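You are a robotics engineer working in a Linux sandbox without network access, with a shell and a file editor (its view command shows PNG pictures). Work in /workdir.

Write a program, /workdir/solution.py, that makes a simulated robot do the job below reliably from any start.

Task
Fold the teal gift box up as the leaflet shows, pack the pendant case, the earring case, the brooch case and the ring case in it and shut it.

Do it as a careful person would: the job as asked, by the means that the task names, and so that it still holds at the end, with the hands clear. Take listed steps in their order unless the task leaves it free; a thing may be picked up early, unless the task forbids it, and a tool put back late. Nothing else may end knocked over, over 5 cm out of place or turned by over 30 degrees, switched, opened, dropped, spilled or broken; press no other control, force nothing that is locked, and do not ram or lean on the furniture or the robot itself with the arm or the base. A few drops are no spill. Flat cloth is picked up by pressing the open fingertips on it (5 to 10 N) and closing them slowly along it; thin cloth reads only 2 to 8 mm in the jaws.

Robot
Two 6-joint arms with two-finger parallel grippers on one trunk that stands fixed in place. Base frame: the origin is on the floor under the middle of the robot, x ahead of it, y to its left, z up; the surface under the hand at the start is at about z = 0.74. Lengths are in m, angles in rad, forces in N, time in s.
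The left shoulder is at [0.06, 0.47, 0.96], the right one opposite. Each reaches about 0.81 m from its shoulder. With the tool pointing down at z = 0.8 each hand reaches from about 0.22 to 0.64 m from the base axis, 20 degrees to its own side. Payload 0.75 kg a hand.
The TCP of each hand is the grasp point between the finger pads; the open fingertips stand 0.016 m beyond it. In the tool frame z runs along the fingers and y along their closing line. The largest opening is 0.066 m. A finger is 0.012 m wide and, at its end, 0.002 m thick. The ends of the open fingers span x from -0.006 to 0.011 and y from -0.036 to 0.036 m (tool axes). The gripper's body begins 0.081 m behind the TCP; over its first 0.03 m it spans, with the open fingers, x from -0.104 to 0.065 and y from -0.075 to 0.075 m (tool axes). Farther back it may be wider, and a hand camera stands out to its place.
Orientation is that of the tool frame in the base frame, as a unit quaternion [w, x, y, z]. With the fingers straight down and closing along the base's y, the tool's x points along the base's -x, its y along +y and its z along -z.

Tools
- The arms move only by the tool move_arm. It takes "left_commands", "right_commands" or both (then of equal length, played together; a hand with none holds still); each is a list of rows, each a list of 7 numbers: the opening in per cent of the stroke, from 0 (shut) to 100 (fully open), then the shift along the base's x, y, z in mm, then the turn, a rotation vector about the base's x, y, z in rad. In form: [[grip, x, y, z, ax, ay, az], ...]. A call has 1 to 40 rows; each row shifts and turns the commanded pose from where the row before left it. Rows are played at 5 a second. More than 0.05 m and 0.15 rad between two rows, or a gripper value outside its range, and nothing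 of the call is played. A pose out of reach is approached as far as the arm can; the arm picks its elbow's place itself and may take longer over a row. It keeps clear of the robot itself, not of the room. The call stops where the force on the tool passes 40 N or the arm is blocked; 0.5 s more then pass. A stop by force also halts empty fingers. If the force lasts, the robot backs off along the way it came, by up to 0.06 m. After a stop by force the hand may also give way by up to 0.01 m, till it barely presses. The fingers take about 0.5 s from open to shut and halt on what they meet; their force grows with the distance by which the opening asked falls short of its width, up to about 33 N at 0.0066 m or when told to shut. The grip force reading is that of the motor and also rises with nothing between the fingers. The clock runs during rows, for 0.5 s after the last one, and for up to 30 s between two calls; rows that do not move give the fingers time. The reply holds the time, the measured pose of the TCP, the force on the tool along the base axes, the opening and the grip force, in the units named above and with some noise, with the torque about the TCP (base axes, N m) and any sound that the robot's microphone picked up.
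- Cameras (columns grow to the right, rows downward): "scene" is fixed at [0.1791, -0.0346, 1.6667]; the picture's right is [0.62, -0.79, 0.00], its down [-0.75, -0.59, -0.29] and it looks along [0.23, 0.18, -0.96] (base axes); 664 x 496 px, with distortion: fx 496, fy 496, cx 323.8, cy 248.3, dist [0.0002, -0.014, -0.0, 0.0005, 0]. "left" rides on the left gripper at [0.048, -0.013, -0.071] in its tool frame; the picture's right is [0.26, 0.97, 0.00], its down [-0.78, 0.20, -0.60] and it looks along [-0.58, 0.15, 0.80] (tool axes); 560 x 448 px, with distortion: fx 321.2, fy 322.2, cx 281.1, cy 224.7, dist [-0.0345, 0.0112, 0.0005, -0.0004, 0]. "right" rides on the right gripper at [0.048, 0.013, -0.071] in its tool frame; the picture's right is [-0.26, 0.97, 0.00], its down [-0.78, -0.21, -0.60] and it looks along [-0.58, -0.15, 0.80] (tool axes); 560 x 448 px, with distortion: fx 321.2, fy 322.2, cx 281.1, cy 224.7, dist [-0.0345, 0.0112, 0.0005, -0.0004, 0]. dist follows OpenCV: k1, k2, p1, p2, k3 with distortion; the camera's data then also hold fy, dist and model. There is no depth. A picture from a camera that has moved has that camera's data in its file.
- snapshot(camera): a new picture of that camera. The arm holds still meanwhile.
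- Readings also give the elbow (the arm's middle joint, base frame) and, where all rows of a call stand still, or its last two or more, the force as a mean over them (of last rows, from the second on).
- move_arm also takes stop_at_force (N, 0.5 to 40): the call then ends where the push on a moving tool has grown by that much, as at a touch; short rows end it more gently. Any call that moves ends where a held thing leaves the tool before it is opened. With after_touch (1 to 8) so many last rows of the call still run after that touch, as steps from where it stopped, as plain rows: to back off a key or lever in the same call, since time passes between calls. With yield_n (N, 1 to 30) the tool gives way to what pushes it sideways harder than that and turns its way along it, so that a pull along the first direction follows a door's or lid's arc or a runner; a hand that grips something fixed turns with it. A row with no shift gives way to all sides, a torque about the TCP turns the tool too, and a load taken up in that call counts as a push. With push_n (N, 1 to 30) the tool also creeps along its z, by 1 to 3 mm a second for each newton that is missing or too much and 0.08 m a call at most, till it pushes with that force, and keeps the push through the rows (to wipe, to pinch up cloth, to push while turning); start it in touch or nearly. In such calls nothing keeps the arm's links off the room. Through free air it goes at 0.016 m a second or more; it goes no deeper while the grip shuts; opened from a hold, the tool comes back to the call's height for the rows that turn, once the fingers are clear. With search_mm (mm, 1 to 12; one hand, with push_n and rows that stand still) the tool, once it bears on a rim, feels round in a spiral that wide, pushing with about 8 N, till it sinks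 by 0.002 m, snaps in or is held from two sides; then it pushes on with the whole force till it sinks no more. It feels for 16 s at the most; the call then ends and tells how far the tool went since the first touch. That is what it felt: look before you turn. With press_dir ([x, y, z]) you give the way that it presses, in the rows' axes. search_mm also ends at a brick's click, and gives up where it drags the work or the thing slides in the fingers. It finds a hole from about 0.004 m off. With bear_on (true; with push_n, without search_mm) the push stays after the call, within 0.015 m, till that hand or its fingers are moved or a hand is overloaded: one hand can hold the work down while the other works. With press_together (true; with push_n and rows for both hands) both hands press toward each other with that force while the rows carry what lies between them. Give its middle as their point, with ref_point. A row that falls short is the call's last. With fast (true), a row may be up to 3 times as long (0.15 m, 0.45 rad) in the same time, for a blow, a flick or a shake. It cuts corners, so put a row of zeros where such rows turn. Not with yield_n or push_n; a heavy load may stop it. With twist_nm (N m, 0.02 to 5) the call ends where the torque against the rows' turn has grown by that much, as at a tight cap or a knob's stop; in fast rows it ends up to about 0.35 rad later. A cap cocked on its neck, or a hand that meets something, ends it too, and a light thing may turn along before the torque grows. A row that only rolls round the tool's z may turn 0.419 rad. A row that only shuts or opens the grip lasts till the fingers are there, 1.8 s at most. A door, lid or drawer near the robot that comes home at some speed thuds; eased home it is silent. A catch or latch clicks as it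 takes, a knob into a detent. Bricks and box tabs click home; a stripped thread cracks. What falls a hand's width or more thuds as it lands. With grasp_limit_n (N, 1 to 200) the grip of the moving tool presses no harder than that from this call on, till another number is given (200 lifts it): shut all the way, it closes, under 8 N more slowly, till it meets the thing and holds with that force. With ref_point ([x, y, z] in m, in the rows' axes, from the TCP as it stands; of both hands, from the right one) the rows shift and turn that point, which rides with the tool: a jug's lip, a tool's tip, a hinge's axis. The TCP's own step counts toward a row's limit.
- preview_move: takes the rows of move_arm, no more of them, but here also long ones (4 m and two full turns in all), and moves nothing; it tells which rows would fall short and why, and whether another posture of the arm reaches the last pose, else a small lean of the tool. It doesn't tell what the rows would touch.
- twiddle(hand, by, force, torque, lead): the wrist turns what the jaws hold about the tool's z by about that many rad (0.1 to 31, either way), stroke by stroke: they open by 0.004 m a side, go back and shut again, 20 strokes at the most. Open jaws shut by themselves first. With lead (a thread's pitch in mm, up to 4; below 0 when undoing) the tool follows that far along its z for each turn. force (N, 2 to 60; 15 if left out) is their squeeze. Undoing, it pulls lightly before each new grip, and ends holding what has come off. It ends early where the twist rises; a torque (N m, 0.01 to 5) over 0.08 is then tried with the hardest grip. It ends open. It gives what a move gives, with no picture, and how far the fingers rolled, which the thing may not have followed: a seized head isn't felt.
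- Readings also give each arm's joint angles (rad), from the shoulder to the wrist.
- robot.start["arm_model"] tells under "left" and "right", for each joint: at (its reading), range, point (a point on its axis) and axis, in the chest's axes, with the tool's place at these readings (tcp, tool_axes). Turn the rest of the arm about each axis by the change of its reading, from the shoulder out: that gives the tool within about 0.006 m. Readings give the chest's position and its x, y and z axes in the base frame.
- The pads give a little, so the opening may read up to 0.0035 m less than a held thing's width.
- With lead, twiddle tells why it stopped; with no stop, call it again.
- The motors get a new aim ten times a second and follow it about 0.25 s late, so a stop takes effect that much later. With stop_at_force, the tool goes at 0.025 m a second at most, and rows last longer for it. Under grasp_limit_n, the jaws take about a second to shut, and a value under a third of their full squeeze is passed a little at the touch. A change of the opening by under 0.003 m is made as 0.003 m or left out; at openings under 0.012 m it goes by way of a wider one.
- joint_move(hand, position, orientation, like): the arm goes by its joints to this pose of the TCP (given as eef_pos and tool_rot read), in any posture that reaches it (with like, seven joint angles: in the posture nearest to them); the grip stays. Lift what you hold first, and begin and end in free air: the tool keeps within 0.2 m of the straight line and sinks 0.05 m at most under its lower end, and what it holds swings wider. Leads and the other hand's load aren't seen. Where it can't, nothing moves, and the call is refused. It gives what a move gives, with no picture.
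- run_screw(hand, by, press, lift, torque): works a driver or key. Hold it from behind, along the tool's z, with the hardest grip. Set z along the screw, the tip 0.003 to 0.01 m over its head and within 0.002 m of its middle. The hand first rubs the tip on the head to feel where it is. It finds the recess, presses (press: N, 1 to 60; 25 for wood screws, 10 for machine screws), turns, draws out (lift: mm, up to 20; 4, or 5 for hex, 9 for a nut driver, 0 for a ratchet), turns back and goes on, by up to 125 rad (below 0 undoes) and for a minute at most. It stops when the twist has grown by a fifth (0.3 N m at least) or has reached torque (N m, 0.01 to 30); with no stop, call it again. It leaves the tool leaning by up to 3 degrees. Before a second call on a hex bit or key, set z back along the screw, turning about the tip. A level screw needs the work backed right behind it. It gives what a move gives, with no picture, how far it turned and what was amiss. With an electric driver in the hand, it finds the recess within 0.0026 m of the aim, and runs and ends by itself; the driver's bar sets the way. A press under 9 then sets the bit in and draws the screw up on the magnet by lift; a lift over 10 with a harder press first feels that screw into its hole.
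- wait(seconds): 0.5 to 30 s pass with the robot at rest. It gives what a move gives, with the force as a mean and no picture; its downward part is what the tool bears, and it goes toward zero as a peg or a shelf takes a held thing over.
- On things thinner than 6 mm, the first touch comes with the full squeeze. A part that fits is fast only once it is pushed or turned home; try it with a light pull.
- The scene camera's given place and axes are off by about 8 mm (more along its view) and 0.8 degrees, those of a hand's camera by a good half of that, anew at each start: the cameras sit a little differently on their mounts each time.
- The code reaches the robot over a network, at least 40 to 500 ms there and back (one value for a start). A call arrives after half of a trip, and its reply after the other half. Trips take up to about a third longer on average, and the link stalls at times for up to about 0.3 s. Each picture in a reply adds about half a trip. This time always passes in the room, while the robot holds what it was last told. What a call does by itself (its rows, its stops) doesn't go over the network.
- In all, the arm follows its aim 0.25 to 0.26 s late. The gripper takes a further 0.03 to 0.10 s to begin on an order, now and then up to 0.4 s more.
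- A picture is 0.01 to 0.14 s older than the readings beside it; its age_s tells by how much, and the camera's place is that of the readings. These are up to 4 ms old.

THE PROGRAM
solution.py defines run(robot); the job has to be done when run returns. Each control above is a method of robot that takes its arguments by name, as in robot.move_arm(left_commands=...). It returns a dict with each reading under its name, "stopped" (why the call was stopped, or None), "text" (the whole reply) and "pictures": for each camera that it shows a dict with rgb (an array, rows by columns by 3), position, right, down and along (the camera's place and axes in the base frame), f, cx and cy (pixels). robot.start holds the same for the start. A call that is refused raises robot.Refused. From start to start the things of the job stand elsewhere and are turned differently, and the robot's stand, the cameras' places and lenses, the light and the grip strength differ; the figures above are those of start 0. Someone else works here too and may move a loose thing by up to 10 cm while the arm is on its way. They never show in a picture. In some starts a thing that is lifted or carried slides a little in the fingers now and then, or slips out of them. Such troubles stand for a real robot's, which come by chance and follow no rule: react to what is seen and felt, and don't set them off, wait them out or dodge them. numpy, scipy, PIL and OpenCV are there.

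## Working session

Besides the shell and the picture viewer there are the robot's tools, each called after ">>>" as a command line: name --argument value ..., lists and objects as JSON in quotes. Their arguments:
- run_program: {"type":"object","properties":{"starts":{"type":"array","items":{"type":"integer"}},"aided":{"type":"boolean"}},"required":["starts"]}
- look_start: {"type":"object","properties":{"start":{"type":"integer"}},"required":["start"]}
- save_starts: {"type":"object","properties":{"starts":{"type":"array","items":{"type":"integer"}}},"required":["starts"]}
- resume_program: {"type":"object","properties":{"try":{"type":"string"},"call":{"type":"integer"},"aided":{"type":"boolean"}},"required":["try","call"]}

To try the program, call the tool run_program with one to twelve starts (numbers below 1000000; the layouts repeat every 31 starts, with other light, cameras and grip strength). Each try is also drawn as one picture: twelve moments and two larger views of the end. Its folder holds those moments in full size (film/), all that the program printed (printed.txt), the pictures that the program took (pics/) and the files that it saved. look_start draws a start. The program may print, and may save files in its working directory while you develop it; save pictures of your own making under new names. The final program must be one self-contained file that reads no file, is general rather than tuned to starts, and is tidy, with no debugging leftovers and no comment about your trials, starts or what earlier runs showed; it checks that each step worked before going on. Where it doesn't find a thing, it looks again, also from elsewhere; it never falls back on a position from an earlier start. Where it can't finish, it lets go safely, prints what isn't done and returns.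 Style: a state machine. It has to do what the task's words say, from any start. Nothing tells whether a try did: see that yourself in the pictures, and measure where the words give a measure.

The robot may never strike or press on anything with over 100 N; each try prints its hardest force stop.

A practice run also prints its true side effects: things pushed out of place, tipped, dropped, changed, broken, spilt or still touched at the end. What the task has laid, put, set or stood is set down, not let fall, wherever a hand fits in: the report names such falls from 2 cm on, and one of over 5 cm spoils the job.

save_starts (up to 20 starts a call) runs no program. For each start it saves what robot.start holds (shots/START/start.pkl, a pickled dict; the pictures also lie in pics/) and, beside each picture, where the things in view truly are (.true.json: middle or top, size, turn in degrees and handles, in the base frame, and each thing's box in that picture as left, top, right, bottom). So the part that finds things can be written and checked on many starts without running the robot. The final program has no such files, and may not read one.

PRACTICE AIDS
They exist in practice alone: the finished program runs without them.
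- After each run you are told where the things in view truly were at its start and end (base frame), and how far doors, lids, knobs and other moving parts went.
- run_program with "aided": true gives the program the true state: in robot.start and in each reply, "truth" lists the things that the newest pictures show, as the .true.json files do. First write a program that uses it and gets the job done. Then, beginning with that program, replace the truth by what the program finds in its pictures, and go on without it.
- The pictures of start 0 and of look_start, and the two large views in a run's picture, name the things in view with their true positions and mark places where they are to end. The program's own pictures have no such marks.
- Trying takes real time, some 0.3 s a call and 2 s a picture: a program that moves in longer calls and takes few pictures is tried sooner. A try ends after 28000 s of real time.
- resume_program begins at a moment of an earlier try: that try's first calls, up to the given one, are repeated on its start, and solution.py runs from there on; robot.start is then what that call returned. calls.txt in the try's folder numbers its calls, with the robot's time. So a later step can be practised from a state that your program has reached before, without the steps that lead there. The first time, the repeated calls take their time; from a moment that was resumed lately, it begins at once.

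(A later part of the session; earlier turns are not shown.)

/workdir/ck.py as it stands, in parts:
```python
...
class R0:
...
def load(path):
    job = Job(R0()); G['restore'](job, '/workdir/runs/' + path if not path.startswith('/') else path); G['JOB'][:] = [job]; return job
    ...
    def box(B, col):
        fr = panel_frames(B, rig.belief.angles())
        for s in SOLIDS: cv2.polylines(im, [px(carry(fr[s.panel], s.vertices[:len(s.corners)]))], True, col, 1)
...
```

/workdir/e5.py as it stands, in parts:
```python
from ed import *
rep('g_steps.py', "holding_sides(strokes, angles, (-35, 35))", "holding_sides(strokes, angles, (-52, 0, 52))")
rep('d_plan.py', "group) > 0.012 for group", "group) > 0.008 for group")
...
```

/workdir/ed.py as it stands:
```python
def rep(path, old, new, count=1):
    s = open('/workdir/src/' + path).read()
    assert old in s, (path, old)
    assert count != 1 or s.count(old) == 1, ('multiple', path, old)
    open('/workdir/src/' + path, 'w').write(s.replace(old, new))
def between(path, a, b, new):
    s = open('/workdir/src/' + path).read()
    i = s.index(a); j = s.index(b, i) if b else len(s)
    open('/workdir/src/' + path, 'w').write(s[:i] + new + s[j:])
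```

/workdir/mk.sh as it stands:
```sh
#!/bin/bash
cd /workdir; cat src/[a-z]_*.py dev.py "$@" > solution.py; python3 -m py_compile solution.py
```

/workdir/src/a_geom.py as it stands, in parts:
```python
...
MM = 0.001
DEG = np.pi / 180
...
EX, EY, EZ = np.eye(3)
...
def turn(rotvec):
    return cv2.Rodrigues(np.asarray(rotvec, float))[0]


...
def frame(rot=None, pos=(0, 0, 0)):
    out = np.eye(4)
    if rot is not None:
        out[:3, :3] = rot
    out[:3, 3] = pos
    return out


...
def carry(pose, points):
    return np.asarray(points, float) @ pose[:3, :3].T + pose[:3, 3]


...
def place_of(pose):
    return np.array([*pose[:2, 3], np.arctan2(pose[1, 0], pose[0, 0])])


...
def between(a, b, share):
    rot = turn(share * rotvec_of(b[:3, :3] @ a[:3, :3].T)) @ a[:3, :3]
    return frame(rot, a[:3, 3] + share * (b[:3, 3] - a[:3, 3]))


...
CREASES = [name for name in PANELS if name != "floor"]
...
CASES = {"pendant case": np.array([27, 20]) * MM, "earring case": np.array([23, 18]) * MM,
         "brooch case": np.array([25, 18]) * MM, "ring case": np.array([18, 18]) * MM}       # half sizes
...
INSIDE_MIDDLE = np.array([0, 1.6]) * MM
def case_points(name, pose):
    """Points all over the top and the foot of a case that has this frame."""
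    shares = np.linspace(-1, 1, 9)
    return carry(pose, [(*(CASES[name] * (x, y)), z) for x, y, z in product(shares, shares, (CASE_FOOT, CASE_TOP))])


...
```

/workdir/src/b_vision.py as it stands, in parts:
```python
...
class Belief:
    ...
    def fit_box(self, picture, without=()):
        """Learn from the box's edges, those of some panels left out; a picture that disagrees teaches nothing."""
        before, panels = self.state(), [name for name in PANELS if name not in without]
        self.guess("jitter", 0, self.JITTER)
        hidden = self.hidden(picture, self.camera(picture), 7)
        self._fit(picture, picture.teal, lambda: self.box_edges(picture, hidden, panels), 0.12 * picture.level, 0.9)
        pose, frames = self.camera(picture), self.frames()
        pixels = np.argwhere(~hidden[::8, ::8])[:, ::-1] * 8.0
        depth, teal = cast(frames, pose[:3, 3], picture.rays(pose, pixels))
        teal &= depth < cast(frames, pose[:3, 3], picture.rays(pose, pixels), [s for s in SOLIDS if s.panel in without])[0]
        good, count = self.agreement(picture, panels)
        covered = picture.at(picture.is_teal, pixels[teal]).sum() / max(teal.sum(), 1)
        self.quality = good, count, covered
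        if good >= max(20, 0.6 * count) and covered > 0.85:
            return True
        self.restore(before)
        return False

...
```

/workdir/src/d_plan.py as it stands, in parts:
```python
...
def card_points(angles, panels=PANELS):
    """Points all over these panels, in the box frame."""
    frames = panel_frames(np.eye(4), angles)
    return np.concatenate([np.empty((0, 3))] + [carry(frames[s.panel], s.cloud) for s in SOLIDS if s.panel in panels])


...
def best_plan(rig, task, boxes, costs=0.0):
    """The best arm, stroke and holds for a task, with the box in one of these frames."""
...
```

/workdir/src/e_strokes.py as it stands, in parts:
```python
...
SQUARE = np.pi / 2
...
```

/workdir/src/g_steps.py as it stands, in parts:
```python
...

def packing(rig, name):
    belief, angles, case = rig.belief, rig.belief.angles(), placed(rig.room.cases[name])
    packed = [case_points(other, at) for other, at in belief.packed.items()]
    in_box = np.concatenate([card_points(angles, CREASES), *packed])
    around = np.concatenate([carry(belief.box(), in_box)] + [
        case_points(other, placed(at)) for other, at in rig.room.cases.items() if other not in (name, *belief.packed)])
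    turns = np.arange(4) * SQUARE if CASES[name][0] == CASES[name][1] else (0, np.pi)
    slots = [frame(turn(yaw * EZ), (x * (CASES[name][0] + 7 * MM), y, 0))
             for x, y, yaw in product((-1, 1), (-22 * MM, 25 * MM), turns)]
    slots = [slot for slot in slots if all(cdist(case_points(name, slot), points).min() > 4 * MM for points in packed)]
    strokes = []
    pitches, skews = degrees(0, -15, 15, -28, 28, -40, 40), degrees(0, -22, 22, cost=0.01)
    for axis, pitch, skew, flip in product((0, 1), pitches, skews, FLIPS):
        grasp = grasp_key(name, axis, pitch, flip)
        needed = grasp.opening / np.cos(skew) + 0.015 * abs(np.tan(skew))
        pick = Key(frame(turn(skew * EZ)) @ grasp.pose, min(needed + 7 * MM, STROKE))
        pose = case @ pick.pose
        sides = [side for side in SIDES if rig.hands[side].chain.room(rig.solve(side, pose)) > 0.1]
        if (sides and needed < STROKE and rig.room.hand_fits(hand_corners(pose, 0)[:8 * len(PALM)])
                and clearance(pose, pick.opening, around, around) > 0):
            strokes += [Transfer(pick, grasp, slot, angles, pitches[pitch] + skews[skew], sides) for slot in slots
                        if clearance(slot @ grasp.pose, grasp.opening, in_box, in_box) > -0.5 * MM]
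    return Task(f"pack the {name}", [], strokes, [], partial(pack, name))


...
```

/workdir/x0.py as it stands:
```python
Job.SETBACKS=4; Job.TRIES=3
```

```bash
cd /workdir; tail -8 src/a_geom.py; python3 - <<'E'
from ed import *
rep('g_steps.py', '''def packing(rig, name):
''', '''def free_slots(name, packed):
    """The frames for a case in the free quarters of the box: near its middle, but clear of these points."""
    half, slots = CASES[name], []
    shifts = np.array(list(product((0, 5, 10), (0, 2, 4)))) * MM
    for quarter in product((-1, 1), repeat=2):
        spots = INSIDE_MIDDLE + quarter * (shifts + (half[0] + 7 * MM, 23.5 * MM))
        gaps = (abs(packed[:, :2] - spots[:, None]) - half).max(axis=2).min(axis=1, initial=7 * MM)
        best = np.argmax(gaps - 0.2 * shifts.sum(axis=1))
        if gaps[best] > 2 * MM:
            slots += [frame(turn(yaw * EZ), (*spots[best], 0))
                      for yaw in np.arange(0, 4, 1 if half[0] == half[1] else 2) * SQUARE]
    return slots


def packing(rig, name):
''')
between('g_steps.py', "    packed = [case_points(other, at) for other, at in belief.packed.items()]", "    around = np.concatenate([carry(belief.box(), in_box)]", '''    packed = np.reshape([case_points(other, at) for other, at in belief.packed.items()], (-1, 3))
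    in_box, slots = np.r_[card_points(angles, CREASES), packed], free_slots(name, packed)
''')
between('g_steps.py', "    turns = np.arange(4) * SQUARE if CASES", "    strokes = []\n    pitches", '')
E
./mk.sh x0.py; cat > t43.py <<'E'
from ck import *
job = load('070_start36/ck_617.pkl'); rig = job.rig; B = rig.belief
for n, at in B.packed.items(): print(n, place_of(at) * (1000, 1000, 1 / DEG))
packed = np.reshape([case_points(other, at) for other, at in B.packed.items()], (-1, 3))
print([place_of(s) * (1000, 1000, 1 / DEG) for s in free_slots('ring case', packed)])
T = packing(rig, 'ring case'); print(len(T.strokes)); P = best_plan(rig, T, B.box()[None]); print(P.score, P.side)
E
python3 t43.py; grep -h -B12 "missed the" runs/070_*/log.txt | cut -c1-190
```

```text
    """Points all over the top and the foot of a case that has this frame."""
    shares = np.linspace(-1, 1, 9)
    return carry(pose, [(*(CASES[name] * (x, y)), z) for x, y, z in product(shares, shares, (CASE_FOOT, CASE_TOP))])


def lies_inside(name, pose):
    """Whether a case with this frame in the box frame is within the box's free space."""
    return (abs(case_points(name, pose)[:, :2] - INSIDE_MIDDLE) < INSIDE).all()
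pendant case [ 36.8 -15.5  -0. ]
earring case [ -28.   -23.6 -178.8]
brooch case [-30.4  25.3   2.1]
[array([25. , 29.1,  0. ]), array([25. , 29.1, 90. ]), array([ 25. ,  29.1, 180. ]), array([ 25. ,  29.1, -90. ])]
41
0.35500000000000004 left
591   f [] l [ 34 -20  62] miss [1.6 2.  2.5] F [ 5  2 -2] w 48.6 | T 324 184 741 y-70 t0 
594   f [] l [ 31 -22   8] miss [-1.3  0.1 -2.1] F [1 0 2] w 48.6 | T 324 184 741 y-70 t0 
596   grip  l [ 31 -22   8] miss [-1.5 -0.1 -2.4] F [-1 -1  1] w 55.7 | T 324 184 741 y-70 t0 
597   f [] l [ 38 -21  66] miss [5.9 1.5 5.8] F [-1  0 -3] w 55.7 | T 324 184 741 y-70 t0 
599  look l ok 83/108 0.99 B 333 181 y-69.7   | T 324 184 741 y-70 t0  OFF [('top', 84, '91'), ('in', 96, '88')]
599  case l broo 1.00 [319.  143.5 109.8] ([0.31, 0.145, 0.751], 110.0, 0)
599 == choose t=1468 cpu=146 wall=21:55:18
601  look s ok 268/333 0.96 B 333 181 y-69.7   | T 324 184 741 y-70 t0  OFF [('top', 84, '91'), ('in', 96, '88')]
601  case s ring 0.99 [401.6 -72.6   8. ] ([0.393, -0.071, 0.752], -82.0, 0)
601 PLAN 0s pack the ring case left 0.32 [] []  
603  case l ring 0.77 [403.2 -70.7   7.8] ([0.393, -0.071, 0.752], -82.0, 0)
609   grip  l [261 -20  12] miss [-0.5  1.4 -0.3] F [-1 -1  1] w 0.0 | T 324 184 741 y-70 t0 
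609 TROUBLE the fingers missed the ring case
--
674   both r [ -2 -64  82] miss [-2.  -1.4 -0.6] F [ 3 -8  2] w 0.0 | T 339 181 741 y-40 t0 bk 91 lid 65 flap 64 Lw 92 Rw 98
675   both r [ -2 -62  78] miss [-1.9 -1.6 -0.1] F [ 1 -8  3] w 0.0 | T 339 181 741 y-40 t0 bk 91 lid 66 flap 73 Lw 92 Rw 98
676   both r [ -1 -60  75] miss [-1.4 -1.4  0.1] F [ 2 -9  2] w 0.0 | T 340 181 741 y-40 t0 bk 90 lid 68 flap 81 Lw 92 Rw 98
677   both r [ -1 -56  72] miss [-1.3 -0.6  0.5] F [  2 -10   2] w 0.0 | T 340 181 741 y-40 t0 bk 89 lid 66 flap 96 Lw 92 Rw 98
678   both r [ -1 -51  72] miss [-1.1  0.9  2.9] F [  3 -13   1] w 0.0 | T 340 180 742 y-40 t0 bk 89 lid 66 flap 108 Lw 92 Rw 98
679   both r [ -1 -47  71] miss [-0.7  1.5  4.3] F [  3 -12   2] w 0.0 | T 340 180 742 y-40 t0 bk 89 lid 66 flap 118 Lw 92 Rw 98
680   both r [  2 -50  50] miss [2.1 1.3 2.2] F [-1  0  2] w 0.0 | T 339 177 742 y-41 t0 bk 91 lid 70 flap 119 Lw 92 Rw 98
681   both r [  3 -54  40] miss [ 3.1 -2.7 -8.1] F [-1 -4 -2] w 0.0 | T 339 176 741 y-40 t0 bk 90 lid 78 flap 117 Lw 92 Rw 98
682   both r [  0 -66  52] miss [-0.4  0.   0.5] F [-4  8 -3] w 0.0 | T 339 177 741 y-41 t0 bk 86 lid 86 flap 90 Lw 92 Rw 98
683   f r [   0 -102   83] miss [-0.4 -0.6 -0.2] F [-3  7 -3] w 0.0 | T 339 177 741 y-41 t0 bk 86 lid 86 flap 90 Lw 92 Rw 97
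689  look l ok 141/156 0.91 B 347 177 y-40.7 lid 90 bk 89 flap 87 ['lid 90(10) bk 96(29) flap 48(5)', 'lid 90(13) bk 90(37) flap 60(0)'] | T 338 178 741 y-41 t0 bk 88 lid 95 flap 84 Lw 92 Rw
689 == choose t=1636 cpu=157 wall=21:59:01
END 690 {'fold the left side up': 2, 'fold the front up': 2, 'lift the right wing': 2, 'pack the ring case': 2} ['the fingers missed the ring case'] Ls 90 Rs 90? LF 90 RF 90? LB 89 RB 89 fr 
--
571   f [] l [-30 -24  17] miss [ 0.1 -2.   3.5] F [-8 -1 11] w 44.9 | T 335 105 741 y-59 t0 
573   grip  l [-28 -24  15] miss [ 1.6 -1.9  1.7] F [-3 -1  1] w 51.9 | T 336 104 741 y-59 t0 
574   f [] l [-32 -25  63] miss [-2.2 -2.4 -0.3] F [ 3  2 -3] w 51.9 | T 336 104 741 y-59 t0 
576  look l ok 71/99 0.96 B 324 103 y-58.2   | T 336 104 741 y-59 t0  
576  case l earr 1.00 [294.6 120.5 122.5] ([0.306, 0.122, 0.751], -58.0, 0)
576 == choose t=1482 cpu=162 wall=21:54:54
578  look s ok 271/312 0.93 B 324 103 y-58.2   | T 336 104 741 y-59 t0  
578  case s broo 1.00 [253.6 -73.3   3.2] ([0.265, -0.071, 0.752], 3.0, 0)
578  case s ring 1.00 [334.1 -64.4  13.6] ([0.346, -0.063, 0.752], 14.0, 0)
578 PLAN 0s pack the brooch case left 0.40 [] []  
580  case l broo 1.00 [255.5 -72.3   2.8] ([0.265, -0.071, 0.752], 3.0, 0)
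586   grip  l [ 112 -149   10] miss [-0.8  1.4 -0.1] F [-1  0  1] w 0.0 | T 336 104 741 y-59 t0 
586 TROUBLE the fingers missed the brooch case
--
699   both r [ -1 -62  86] miss [-1.3 -0.9 -1.9] F [ 2 -7  2] w 0.0 | T 356 116 741 y-35 t0 bk 90 lid 63 flap 70 Lw 93 Rw 97
700   both r [ -1 -61  81] miss [-1.3 -1.  -2.3] F [ 1 -7  2] w 0.0 | T 356 116 741 y-35 t0 bk 90 lid 65 flap 78 Lw 93? Rw 97
701   both r [ -2 -58  78] miss [-2.3 -0.6 -1.5] F [ 2 -8  2] w 0.0 | T 356 117 742 y-35 t0 bk 90 lid 64 flap 89 Lw 93 Rw 97
702   both r [ -2 -56  74] miss [-1.7 -0.4 -2.1] F [ 2 -7  3] w 0.0 | T 355 117 742 y-35 t0 bk 90 lid 61 flap 102 Lw 93 Rw 97
703   both r [ -2 -51  73] miss [-2.1  1.1 -0.6] F [  2 -10   3] w 0.0 | T 355 117 742 y-35 t0 bk 90 lid 61 flap 112 Lw 93 Rw 97
704   both r [ -2 -48  72] miss [-2.2  1.   1.2] F [  2 -10   1] w 0.0 | T 355 116 742 y-35 t0 bk 90 lid 61 flap 118 Lw 93 Rw 97
705   both r [  0 -51  51] miss [-0.3  1.6  2.7] F [ 1 -1  3] w 0.0 | T 355 113 741 y-35 t0 bk 91 lid 70 flap 120 Lw 93? Rw 97
706   both r [  1 -55  41] miss [ 0.5 -2.6 -7.4] F [-1 -3 -2] w 0.0 | T 356 112 741 y-36 t0 bk 90 lid 78 flap 116 Lw 93? Rw 97
707   both r [  0 -67  52] miss [ 0.5 -0.5  1. ] F [-2  6 -3] w 0.0 | T 356 112 741 y-36 t0 bk 86 lid 84 flap 90 Lw 93? Rw 97
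708   f r [  -1 -102   84] miss [-0.6  0.3  1. ] F [-2  6 -2] w 0.0 | T 356 112 741 y-36 t0 bk 86 lid 84 flap 90 Lw 93? Rw 97
714  look l ok 161/178 0.97 B 346 112 y-35.9 lid 91 bk 88 flap 87 ['lid 90(14) bk 90(45) flap 51(0)'] | T 356 113 741 y-36 t0 bk 87 lid 95 flap 84 Lw 93 Rw 97? OFF [('in', 96, '89')]
714 == choose t=1736 cpu=177 wall=22:00:31
END 715 {'lift the left wing': 2, 'lift the flap': 2, 'fold the right wing up': 2, 'pack the brooch case': 2} ['the flap of the box is not to be seen', 'the fingers missed the brooch case', 
```

```bash
cd /workdir; for d in $(grep -l "missed the" runs/070_*/log.txt); do grep -A14 "TROUBLE the fingers missed" $d | grep case | cut -c1-150; done; cat runs/070_start35/calls.txt | sed -n '603,611p' | cut -c1-200; grep -h "TROUBLE" runs/070_*/log.txt | cut -c13-110 | sort | uniq -c | sort -rn
```

```text
609 TROUBLE the fingers missed the ring case
619  case s ring 1.00 [358.6 -20.8  96. ] ([0.35, -0.019, 0.752], -83.0, 0)
619 PLAN 0s pack the ring case left 0.40 [] []  
621  case l ring 0.99 [360.2 -19.8  97. ] ([0.35, -0.019, 0.752], -83.0, 0)
586 TROUBLE the fingers missed the brooch case
607  case s broo 1.00 [ 250.8 -158.8    4.6] ([0.261, -0.158, 0.752], 3.0, 0)
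603 1478.5 s snapshot
604 1479.6 s move_arm
605 1480.5 s move_arm
606 1481.3 s move_arm
607 1482.1 s move_arm
608 1483.4 s move_arm
609 1484.6 s move_arm
610 1485.5 s joint_move
611 1486.3 s joint_move
      6 the left hand finds no way to [0.4 0.2 0.9]
      4 the box is not to be seen
      3 the left hand was stopped: stopped in row 15 (left hand): the force on the tool passed its limit a
      2 the right hand was stopped: out of reach
      2 the box has moved
      2 no hand finds a way to pack the ring case
      1 the left hand was stopped: stopped in row 18 (left hand): the force on the tool passed its limit a
      1 the left hand was stopped: stopped in row 14 (left hand): the force on the tool passed its limit a
      1 the flap of the box is not to be seen
      1 the fingers missed the ring case
      1 the fingers missed the brooch case
      1 no hand finds a way to crease the inner wall
```

```bash
cd /workdir; python3 - <<'E'
from ed import *
rep('b_vision.py', "covered > 0.85", "covered > 0.77")
E
echo "Job.SETBACKS=7; Job.TRIES=4" > x0.py; ./mk.sh x0.py
```

```text
(no output)
```

>>> run_program --starts '[10,11,13,16,17,18,19,20,21,22,23,24]' --aided true

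```text
start 10: the program ran to its end; ended at 1009 s after 443 calls; force stops 1, the hardest at 43 N; side effects: none; picture: runs/077_start10/film.png
truly, at the start (base frame, m): teal gift box middle [0.371, 0.162, 0.741], turned -86.0 degrees; pendant case middle [0.456, -0.157, 0.752], turned -21.0 degrees; teal gift box inside top [0.373, 0.162, 0.743], turned -86.0 degrees; earring case middle [0.53, -0.192, 0.752], turned -31.0 degrees; brooch case middle [0.49, -0.085, 0.752], turned -28.0 degrees; ring case middle [0.564, -0.119, 0.752], turned -17.0 degrees; teal gift box right side middle [0.378, 0.056, 0.741], turned to 0.0 degrees (shut 90.0, open 0.0); teal gift box front wall middle [0.285, 0.156, 0.741], turned to -0.0 degrees (shut 90.0, open 0.0); teal gift box right front ear middle [0.291, 0.05, 0.741], turned to 0.0 degrees (shut 90.0, open 0.0); teal gift box wall top middle [0.261, 0.155, 0.741], turned to -0.0 degrees (shut 90.0, open 0.0); teal gift box inner wall middle [0.238, 0.153, 0.741], turned to -0.0 degrees (shut 90.0, open 0.0); teal gift box back wall middle [0.458, 0.168, 0.741], turned to -0.0 degrees (shut 90.0, open 0.0); teal gift box right back ear middle [0.464, 0.062, 0.741], turned to 0.0 degrees (shut 90.0, open 0.0); teal gift box left side middle [0.364, 0.269, 0.741], turned to 0.0 degrees (shut 90.0, open 0.0); teal gift box left front ear middle [0.276, 0.263, 0.741], turned to 0.0 degrees (shut 90.0, open 0.0); teal gift box left back ear middle [0.45, 0.274, 0.741], turned to 0.0 degrees (shut 90.0, open 0.0)
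truly, at the end (base frame, m): teal gift box middle [0.389, 0.117, 0.742], turned -69.0 degrees; pendant case middle [0.456, -0.157, 0.752], turned -21.0 degrees; teal gift box inside top [0.391, 0.117, 0.743], turned -69.0 degrees; earring case middle [0.53, -0.192, 0.752], turned -31.0 degrees; brooch case middle [0.49, -0.085, 0.752], turned -28.0 degrees; ring case middle [0.564, -0.119, 0.752], turned -17.0 degrees; polishing cloth middle [0.508, -0.397, 0.756], its own corners [[0.424, -0.363, 0.741], [0.404, -0.445, 0.742], [0.574, -0.395, 0.741], [0.545, -0.272, 0.741]], 32% lying open; teal gift box left side middle [0.355, 0.205, 0.76], turned to 67.6 degrees (shut 90.0, open 0.0); folded work t-shirt middle [0.472, 0.591, 0.769], turned -89.0 degrees; teal gift box left back ear middle [0.423, 0.208, 0.769], turned to 86.4 degrees (shut 90.0, open 0.0); folded work t-shirt middle [0.478, 0.583, 0.749], turned -91.0 degrees; teal gift box left front ear middle [0.306, 0.161, 0.769], turned to 92.5 degrees (shut 90.0, open 0.0); teal gift box left lid wing middle [0.514, 0.268, 0.742], turned to 0.2 degrees (shut 90.0, open 0.0); teal gift box inner wall middle [0.317, 0.089, 0.797], turned to 60.4 degrees (shut 90.0, open 0.0); teal gift box back wall middle [0.47, 0.148, 0.742], turned to -0.1 degrees (shut 90.0, open 0.0); teal gift box wall top middle [0.306, 0.085, 0.779], turned to 12.3 degrees (shut 90.0, open 0.0)
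truly, parts that move: teal gift box right side turns from 90 (shut) to 0 (open) degrees: 0 at the start, 0 to 141.7 on the way, 65.3 at the end; teal gift box front wall turns from 90 (shut) to 0 (open) degrees: -0 at the start, -0.6 to 103.5 on the way, 58.5 at the end; teal gift box right front ear turns from 90 (shut) to 0 (open) degrees: 0 at the start, -16 to 149.6 on the way, 86.5 at the end; teal gift box wall top turns from 90 (shut) to 0 (open) degrees: -0 at the start, -0.4 to 29.7 on the way, 12.3 at the end; teal gift box inner wall turns from 90 (shut) to 0 (open) degrees: -0 at the start, -1.4 to 104 on the way, 60.4 at the end; teal gift box back wall turns from 90 (shut) to 0 (open) degrees: -0 at the start, -1.3 to 1.1 on the way, -0.1 at the end; teal gift box right back ear turns from 90 (shut) to 0 (open) degrees: 0 at the start, -15.9 to 148.8 on the way, 85.8 at the end; teal gift box left side turns from 90 (shut) to 0 (open) degrees: 0 at the start, 0 to 142.5 on the way, 67.6 at the end
Not done: folding the box, packing the pendant case, packing the earring case, packing the brooch case, packing the ring case, shutting the lid (no hand finds a way to fold the inner wall down).

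start 11: the program ran to its end; ended at 1080 s after 471 calls; force stops 1, the hardest at 43 N; side effects: none; picture: runs/077_start11/film.png
truly, at the start (base frame, m): teal gift box middle [0.374, 0.157, 0.741], turned -64.0 degrees; pendant case middle [0.552, -0.129, 0.752], turned 177.0 degrees; teal gift box inside top [0.375, 0.157, 0.743], turned -64.0 degrees; earring case middle [0.471, -0.118, 0.752], turned 167.0 degrees; brooch case middle [0.542, -0.208, 0.752], turned 170.0 degrees; ring case middle [0.46, -0.198, 0.752], turned -179.0 degrees; teal gift box front wall middle [0.296, 0.118, 0.741], turned to -0.0 degrees (shut 90.0, open 0.0); teal gift box wall top middle [0.275, 0.108, 0.741], turned to -0.0 degrees (shut 90.0, open 0.0); teal gift box inner wall middle [0.254, 0.097, 0.741], turned to -0.0 degrees (shut 90.0, open 0.0); teal gift box right front ear middle [0.342, 0.022, 0.741], turned to -0.0 degrees (shut 90.0, open 0.0); teal gift box right side middle [0.421, 0.061, 0.741], turned to 0.0 degrees (shut 90.0, open 0.0); teal gift box left front ear middle [0.248, 0.213, 0.741], turned to -0.0 degrees (shut 90.0, open 0.0); teal gift box left side middle [0.327, 0.252, 0.741], turned to 0.0 degrees (shut 90.0, open 0.0); teal gift box back wall middle [0.452, 0.195, 0.741], turned to -0.0 degrees (shut 90.0, open 0.0); order tray middle [0.507, -0.163, 0.744], turned 173.0 degrees; teal gift box right back ear middle [0.498, 0.099, 0.741], turned to 0.0 degrees (shut 90.0, open 0.0)
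truly, at the end (base frame, m): teal gift box middle [0.397, 0.068, 0.742], turned -65.0 degrees; pendant case middle [0.552, -0.129, 0.752], turned 177.0 degrees; teal gift box inside top [0.398, 0.069, 0.743], turned -65.0 degrees; earring case middle [0.471, -0.118, 0.752], turned 167.0 degrees; brooch case middle [0.542, -0.208, 0.752], turned 170.0 degrees; ring case middle [0.46, -0.198, 0.752], turned -179.0 degrees; polishing cloth middle [0.508, -0.397, 0.756], its own corners [[0.424, -0.363, 0.741], [0.404, -0.445, 0.742], [0.574, -0.395, 0.741], [0.545, -0.272, 0.741]], 32% lying open; folded work t-shirt middle [0.472, 0.591, 0.769], turned -89.0 degrees; folded work t-shirt middle [0.478, 0.583, 0.749], turned -91.0 degrees; teal gift box left side middle [0.359, 0.15, 0.761], turned to 80.7 degrees (shut 90.0, open 0.0); teal gift box left back ear middle [0.427, 0.156, 0.765], turned to 86.8 degrees (shut 90.0, open 0.0); teal gift box left lid wing middle [0.511, 0.227, 0.742], turned to 0.5 degrees (shut 90.0, open 0.0); teal gift box left front ear middle [0.314, 0.101, 0.765], turned to 94.0 degrees (shut 90.0, open 0.0); order tray middle [0.507, -0.163, 0.744], turned 173.0 degrees; teal gift box back wall middle [0.476, 0.104, 0.742], turned to -0.0 degrees (shut 90.0, open 0.0); teal gift box lid middle [0.55, 0.139, 0.742], turned to -0.0 degrees (shut 90.0, open 0.0)
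truly, parts that move: teal gift box front wall turns from 90 (shut) to 0 (open) degrees: -0 at the start, -1.4 to 94.3 on the way, 43.5 at the end; teal gift box wall top turns from 90 (shut) to 0 (open) degrees: -0 at the start, -0.4 to 50.9 on the way, 18.2 at the end; teal gift box inner wall turns from 90 (shut) to 0 (open) degrees: -0 at the start, -1.1 to 124.3 on the way, 54.9 at the end; teal gift box right front ear turns from 90 (shut) to 0 (open) degrees: -0 at the start, -11.9 to 146.4 on the way, 84.6 at the end; teal gift box right side turns from 90 (shut) to 0 (open) degrees: 0 at the start, 0 to 140 on the way, 53.4 at the end; teal gift box left front ear turns from 90 (shut) to 0 (open) degrees: -0 at the start, -0.6 to 151.7 on the way, 94 at the end; teal gift box left side turns from 90 (shut) to 0 (open) degrees: 0 at the start, 0 to 139.7 on the way, 80.7 at the end; teal gift box back wall turns from 90 (shut) to 0 (open) degrees: -0 at the start, -1.3 to 1.8 on the way, -0 at the end
Not done: folding the box, packing the pendant case, packing the earring case, packing the brooch case, packing the ring case, shutting the lid (it did not work to fold the inner wall down).

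start 13: the program ran to its end; ended at 2402 s after 970 calls; force stops 2, the hardest at 40 N; side effects: none; picture: runs/077_start13/film.png
truly, at the start (base frame, m): teal gift box middle [0.336, 0.17, 0.741], turned -108.0 degrees; pendant case middle [0.318, -0.12, 0.752], turned -89.0 degrees; teal gift box inside top [0.338, 0.17, 0.743], turned -108.0 degrees; earring case middle [0.314, -0.202, 0.752], turned -99.0 degrees; brooch case middle [0.398, -0.124, 0.752], turned -96.0 degrees; ring case middle [0.394, -0.206, 0.752], turned -85.0 degrees; order tray middle [0.356, -0.162, 0.744], turned -93.0 degrees; teal gift box right back ear middle [0.385, 0.043, 0.741], turned to 0.0 degrees (shut 90.0, open 0.0); teal gift box right side middle [0.303, 0.069, 0.741], turned to 0.0 degrees (shut 90.0, open 0.0); teal gift box right front ear middle [0.22, 0.096, 0.741], turned to -0.0 degrees (shut 90.0, open 0.0); teal gift box right lid wing middle [0.469, 0.026, 0.741], turned to 0.0 degrees (shut 90.0, open 0.0); teal gift box front wall middle [0.253, 0.197, 0.741], turned to -0.0 degrees (shut 90.0, open 0.0); teal gift box wall top middle [0.231, 0.204, 0.741], turned to -0.0 degrees (shut 90.0, open 0.0); teal gift box inner wall middle [0.209, 0.211, 0.741], turned to -0.0 degrees (shut 90.0, open 0.0); teal gift box back wall middle [0.419, 0.144, 0.741], turned to -0.0 degrees (shut 90.0, open 0.0); polishing cloth middle [0.458, -0.397, 0.756], its own corners [[0.374, -0.363, 0.741], [0.354, -0.445, 0.742], [0.524, -0.395, 0.741], [0.495, -0.272, 0.741]], 32% lying open
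truly, at the end (base frame, m): teal gift box middle [0.334, 0.049, 0.741], turned -44.0 degrees; teal gift box inside top [0.336, 0.05, 0.743], turned -44.0 degrees; polishing cloth middle [0.458, -0.397, 0.756], its own corners [[0.374, -0.363, 0.741], [0.354, -0.445, 0.742], [0.524, -0.395, 0.741], [0.495, -0.272, 0.741]], 32% lying open; folded work t-shirt middle [0.422, 0.591, 0.769], turned -89.0 degrees; folded work t-shirt middle [0.428, 0.583, 0.749], turned -91.0 degrees; order tray middle [0.356, -0.162, 0.744], turned -93.0 degrees; teal gift box left back ear middle [0.333, 0.139, 0.761], turned to 89.3 degrees (shut 90.0, open 0.0); teal gift box left lid wing middle [0.281, 0.109, 0.763], turned to 94.8 degrees (shut 90.0, open 0.0); teal gift box left side middle [0.273, 0.109, 0.762], turned to 89.8 degrees (shut 90.0, open 0.0); teal gift box back wall middle [0.382, 0.097, 0.762], turned to 87.1 degrees (shut 90.0, open 0.0); teal gift box lid middle [0.339, 0.054, 0.778], turned to 96.0 degrees (shut 90.0, open 0.0); teal gift box left front ear middle [0.246, 0.047, 0.762], turned to 89.5 degrees (shut 90.0, open 0.0); teal gift box wall top middle [0.29, 0.003, 0.781], turned to 90.7 degrees (shut 90.0, open 0.0); teal gift box right side middle [0.396, -0.012, 0.762], turned to 89.9 degrees (shut 90.0, open 0.0); teal gift box lid flap middle [0.296, 0.009, 0.759], turned to 83.4 degrees (shut 90.0, open 0.0); teal gift box inner wall middle [0.293, 0.006, 0.762], turned to 88.2 degrees (shut 90.0, open 0.0)
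truly, parts that move: teal gift box right back ear turns from 90 (shut) to 0 (open) degrees: 0 at the start, -27.9 to 146.7 on the way, 89.3 at the end; teal gift box right side turns from 90 (shut) to 0 (open) degrees: 0 at the start, 0 to 146.4 on the way, 89.9 at the end; teal gift box right front ear turns from 90 (shut) to 0 (open) degrees: -0 at the start, -27.9 to 146.1 on the way, 89.5 at the end; teal gift box right lid wing turns from 90 (shut) to 0 (open) degrees: 0 at the start, 0 to 171.4 on the way, 99.1 at the end; teal gift box front wall turns from 90 (shut) to 0 (open) degrees: -0 at the start, -0.1 to 96.9 on the way, 89.3 at the end; teal gift box wall top turns from 90 (shut) to 0 (open) degrees: -0 at the start, -0 to 91.8 on the way, 90.7 at the end; teal gift box inner wall turns from 90 (shut) to 0 (open) degrees: -0 at the start, -1.3 to 124 on the way, 88.2 at the end; teal gift box back wall turns from 90 (shut) to 0 (open) degrees: -0 at the start, -1.2 to 90.6 on the way, 87.1 at the end
The box is folded, packed and shut.

start 16: the program ran to its end; ended at 2485 s after 1010 calls; force stops 1, the hardest at 40 N; side effects: none; picture: runs/077_start16/film.png
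truly, at the start (base frame, m): teal gift box middle [0.366, 0.123, 0.741], turned -77.0 degrees; pendant case middle [0.332, -0.084, 0.752], turned -79.0 degrees; teal gift box inside top [0.367, 0.123, 0.743], turned -77.0 degrees; earring case middle [0.342, -0.165, 0.752], turned -89.0 degrees; brooch case middle [0.412, -0.074, 0.752], turned -86.0 degrees; ring case middle [0.421, -0.155, 0.752], turned -75.0 degrees; order tray middle [0.377, -0.119, 0.744], turned -83.0 degrees; teal gift box front wall middle [0.281, 0.104, 0.741], turned to -0.0 degrees (shut 90.0, open 0.0); teal gift box right side middle [0.389, 0.019, 0.741], turned to 0.0 degrees (shut 90.0, open 0.0); teal gift box wall top middle [0.258, 0.099, 0.741], turned to -0.0 degrees (shut 90.0, open 0.0); teal gift box right front ear middle [0.303, 0.0, 0.741], turned to -0.0 degrees (shut 90.0, open 0.0); teal gift box inner wall middle [0.236, 0.093, 0.741], turned to 0.0 degrees (shut 90.0, open 0.0); teal gift box back wall middle [0.45, 0.142, 0.741], turned to -0.0 degrees (shut 90.0, open 0.0); polishing cloth middle [0.458, -0.397, 0.756], its own corners [[0.374, -0.363, 0.741], [0.354, -0.445, 0.742], [0.524, -0.395, 0.741], [0.495, -0.272, 0.741]], 32% lying open; teal gift box right back ear middle [0.473, 0.038, 0.741], turned to 0.0 degrees (shut 90.0, open 0.0); teal gift box left side middle [0.342, 0.227, 0.741], turned to 0.0 degrees (shut 90.0, open 0.0)
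truly, at the end (base frame, m): teal gift box middle [0.308, 0.074, 0.741], turned -48.0 degrees; pendant case middle [0.291, 0.113, 0.751], turned 133.0 degrees; teal gift box inside top [0.309, 0.075, 0.743], turned -48.0 degrees; earring case middle [0.335, 0.07, 0.751], turned -47.0 degrees; brooch case middle [0.311, 0.041, 0.751], turned -47.0 degrees; ring case middle [0.417, -0.159, 0.752], turned -75.0 degrees; polishing cloth middle [0.458, -0.397, 0.756], its own corners [[0.374, -0.363, 0.741], [0.354, -0.445, 0.742], [0.524, -0.395, 0.741], [0.495, -0.272, 0.741]], 32% lying open; teal gift box left lid wing middle [0.361, 0.229, 0.814], turned to 97.2 degrees (shut 90.0, open 0.0); folded work t-shirt middle [0.422, 0.591, 0.769], turned -89.0 degrees; folded work t-shirt middle [0.428, 0.583, 0.749], turned -91.0 degrees; teal gift box lid flap middle [0.456, 0.206, 0.852], turned to 58.6 degrees (shut 90.0, open 0.0); teal gift box lid middle [0.419, 0.173, 0.8], turned to -0.3 degrees (shut 90.0, open 0.0); teal gift box left back ear middle [0.313, 0.165, 0.761], turned to 87.4 degrees (shut 90.0, open 0.0); teal gift box left side middle [0.25, 0.139, 0.762], turned to 89.8 degrees (shut 90.0, open 0.0); teal gift box back wall middle [0.37, 0.129, 0.753], turned to 35.6 degrees (shut 90.0, open 0.0); order tray middle [0.373, -0.122, 0.744], turned -83.0 degrees
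truly, parts that move: teal gift box front wall turns from 90 (shut) to 0 (open) degrees: -0 at the start, -0.1 to 90 on the way, 89.2 at the end; teal gift box right side turns from 90 (shut) to 0 (open) degrees: 0 at the start, 0 to 142.7 on the way, 65 at the end; teal gift box wall top turns from 90 (shut) to 0 (open) degrees: -0 at the start, -0.3 to 103.8 on the way, 93.9 at the end; teal gift box right front ear turns from 90 (shut) to 0 (open) degrees: -0 at the start, -18.7 to 165.2 on the way, 134.1 at the end; teal gift box inner wall turns from 90 (shut) to 0 (open) degrees: 0 at the start, -1 to 109.4 on the way, 85.1 at the end; teal gift box back wall turns from 90 (shut) to 0 (open) degrees: -0 at the start, -1 to 35.6 on the way, 35.6 at the end; teal gift box right back ear turns from 90 (shut) to 0 (open) degrees: 0 at the start, -18.7 to 149.4 on the way, 79.8 at the end; teal gift box left side turns from 90 (shut) to 0 (open) degrees: 0 at the start, 0 to 141.9 on the way, 89.8 at the end
Not done: folding the box, packing the ring case, shutting the lid (the box is not to be seen).

start 17: the program ran to its end; ended at 2093 s after 904 calls; force stops 2, the hardest at 40 N; side effects: none; picture: runs/077_start17/film.png
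truly, at the start (base frame, m): teal gift box middle [0.425, 0.204, 0.741], turned -82.0 degrees; pendant case middle [0.443, -0.145, 0.752], turned 21.0 degrees; teal gift box inside top [0.427, 0.204, 0.743], turned -82.0 degrees; earring case middle [0.521, -0.122, 0.752], turned 11.0 degrees; brooch case middle [0.42, -0.069, 0.752], turned 14.0 degrees; ring case middle [0.498, -0.045, 0.752], turned 25.0 degrees; teal gift box wall top middle [0.316, 0.187, 0.741], turned to -0.0 degrees (shut 90.0, open 0.0); teal gift box front wall middle [0.339, 0.191, 0.741], turned to -0.0 degrees (shut 90.0, open 0.0); teal gift box inner wall middle [0.294, 0.184, 0.741], turned to 0.0 degrees (shut 90.0, open 0.0); teal gift box right front ear middle [0.354, 0.085, 0.741], turned to -0.0 degrees (shut 90.0, open 0.0); teal gift box right side middle [0.441, 0.098, 0.741], turned to 0.0 degrees (shut 90.0, open 0.0); teal gift box left front ear middle [0.322, 0.296, 0.741], turned to -0.0 degrees (shut 90.0, open 0.0); order tray middle [0.47, -0.096, 0.744], turned 17.0 degrees; teal gift box left side middle [0.41, 0.309, 0.741], turned to 0.0 degrees (shut 90.0, open 0.0); teal gift box back wall middle [0.511, 0.216, 0.741], turned to -0.0 degrees (shut 90.0, open 0.0); teal gift box right back ear middle [0.526, 0.111, 0.741], turned to 0.0 degrees (shut 90.0, open 0.0)
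truly, at the end (base frame, m): teal gift box middle [0.312, 0.044, 0.741], turned -36.0 degrees; teal gift box inside top [0.313, 0.045, 0.743], turned -36.0 degrees; polishing cloth middle [0.508, -0.347, 0.756], its own corners [[0.424, -0.313, 0.741], [0.404, -0.395, 0.742], [0.574, -0.345, 0.741], [0.545, -0.222, 0.741]], 32% lying open; folded work t-shirt middle [0.472, 0.641, 0.769], turned -89.0 degrees; folded work t-shirt middle [0.478, 0.633, 0.749], turned -91.0 degrees; teal gift box left back ear middle [0.298, 0.133, 0.762], turned to 89.4 degrees (shut 90.0, open 0.0); teal gift box back wall middle [0.352, 0.098, 0.762], turned to 87.1 degrees (shut 90.0, open 0.0); teal gift box left lid wing middle [0.25, 0.096, 0.764], turned to 95.4 degrees (shut 90.0, open 0.0); teal gift box left side middle [0.242, 0.095, 0.762], turned to 89.6 degrees (shut 90.0, open 0.0); teal gift box lid middle [0.316, 0.049, 0.779], turned to 95.4 degrees (shut 90.0, open 0.0); order tray middle [0.476, -0.106, 0.744], turned 14.0 degrees; teal gift box wall top middle [0.274, -0.008, 0.782], turned to 86.6 degrees (shut 90.0, open 0.0); teal gift box front wall middle [0.272, -0.01, 0.762], turned to 89.3 degrees (shut 90.0, open 0.0); teal gift box right lid wing middle [0.379, 0.001, 0.764], turned to 99.0 degrees (shut 90.0, open 0.0); teal gift box lid flap middle [0.279, -0.001, 0.76], turned to 84.0 degrees (shut 90.0, open 0.0); teal gift box right side middle [0.382, -0.008, 0.762], turned to 89.6 degrees (shut 90.0, open 0.0)
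truly, parts that move: teal gift box wall top turns from 90 (shut) to 0 (open) degrees: -0 at the start, -14.6 to 87.5 on the way, 86.6 at the end; teal gift box front wall turns from 90 (shut) to 0 (open) degrees: -0 at the start, -12.2 to 101.9 on the way, 89.3 at the end; teal gift box inner wall turns from 90 (shut) to 0 (open) degrees: 0 at the start, -11.1 to 125 on the way, 92.4 at the end; teal gift box right front ear turns from 90 (shut) to 0 (open) degrees: -0 at the start, -33.7 to 145.5 on the way, 89.5 at the end; teal gift box right side turns from 90 (shut) to 0 (open) degrees: 0 at the start, 0 to 147.8 on the way, 89.6 at the end; teal gift box left front ear turns from 90 (shut) to 0 (open) degrees: -0 at the start, -24 to 144 on the way, 89.5 at the end; teal gift box left side turns from 90 (shut) to 0 (open) degrees: 0 at the start, 0 to 144.6 on the way, 89.6 at the end; teal gift box back wall turns from 90 (shut) to 0 (open) degrees: -0 at the start, -1.6 to 90.6 on the way, 87.1 at the end
The box is folded, packed and shut.

start 18: the program ran to its end; ended at 357 s after 139 calls; force stops 0; side effects: none; picture: runs/077_start18/film.png
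truly, at the start (base frame, m): teal gift box middle [0.462, 0.254, 0.741], turned -84.0 degrees; pendant case middle [0.443, -0.015, 0.752], turned 166.0 degrees; teal gift box inside top [0.464, 0.254, 0.743], turned -84.0 degrees; earring case middle [0.365, 0.011, 0.752], turned 156.0 degrees; brooch case middle [0.418, -0.091, 0.752], turned 159.0 degrees; ring case middle [0.34, -0.065, 0.752], turned 170.0 degrees; teal gift box front wall middle [0.376, 0.245, 0.741], turned to -0.0 degrees (shut 90.0, open 0.0); order tray middle [0.392, -0.04, 0.744], turned 162.0 degrees; teal gift box left side middle [0.451, 0.36, 0.741], turned to 0.0 degrees (shut 90.0, open 0.0); teal gift box wall top middle [0.352, 0.243, 0.741], turned to -0.0 degrees (shut 90.0, open 0.0); teal gift box left front ear middle [0.363, 0.351, 0.741], turned to -0.0 degrees (shut 90.0, open 0.0); teal gift box inner wall middle [0.33, 0.24, 0.741], turned to 0.0 degrees (shut 90.0, open 0.0); teal gift box back wall middle [0.548, 0.263, 0.741], turned to -0.0 degrees (shut 90.0, open 0.0); teal gift box left back ear middle [0.537, 0.369, 0.741], turned to 0.0 degrees (shut 90.0, open 0.0); teal gift box right side middle [0.473, 0.148, 0.741], turned to 0.0 degrees (shut 90.0, open 0.0); teal gift box right front ear middle [0.385, 0.139, 0.741], turned to -0.0 degrees (shut 90.0, open 0.0)
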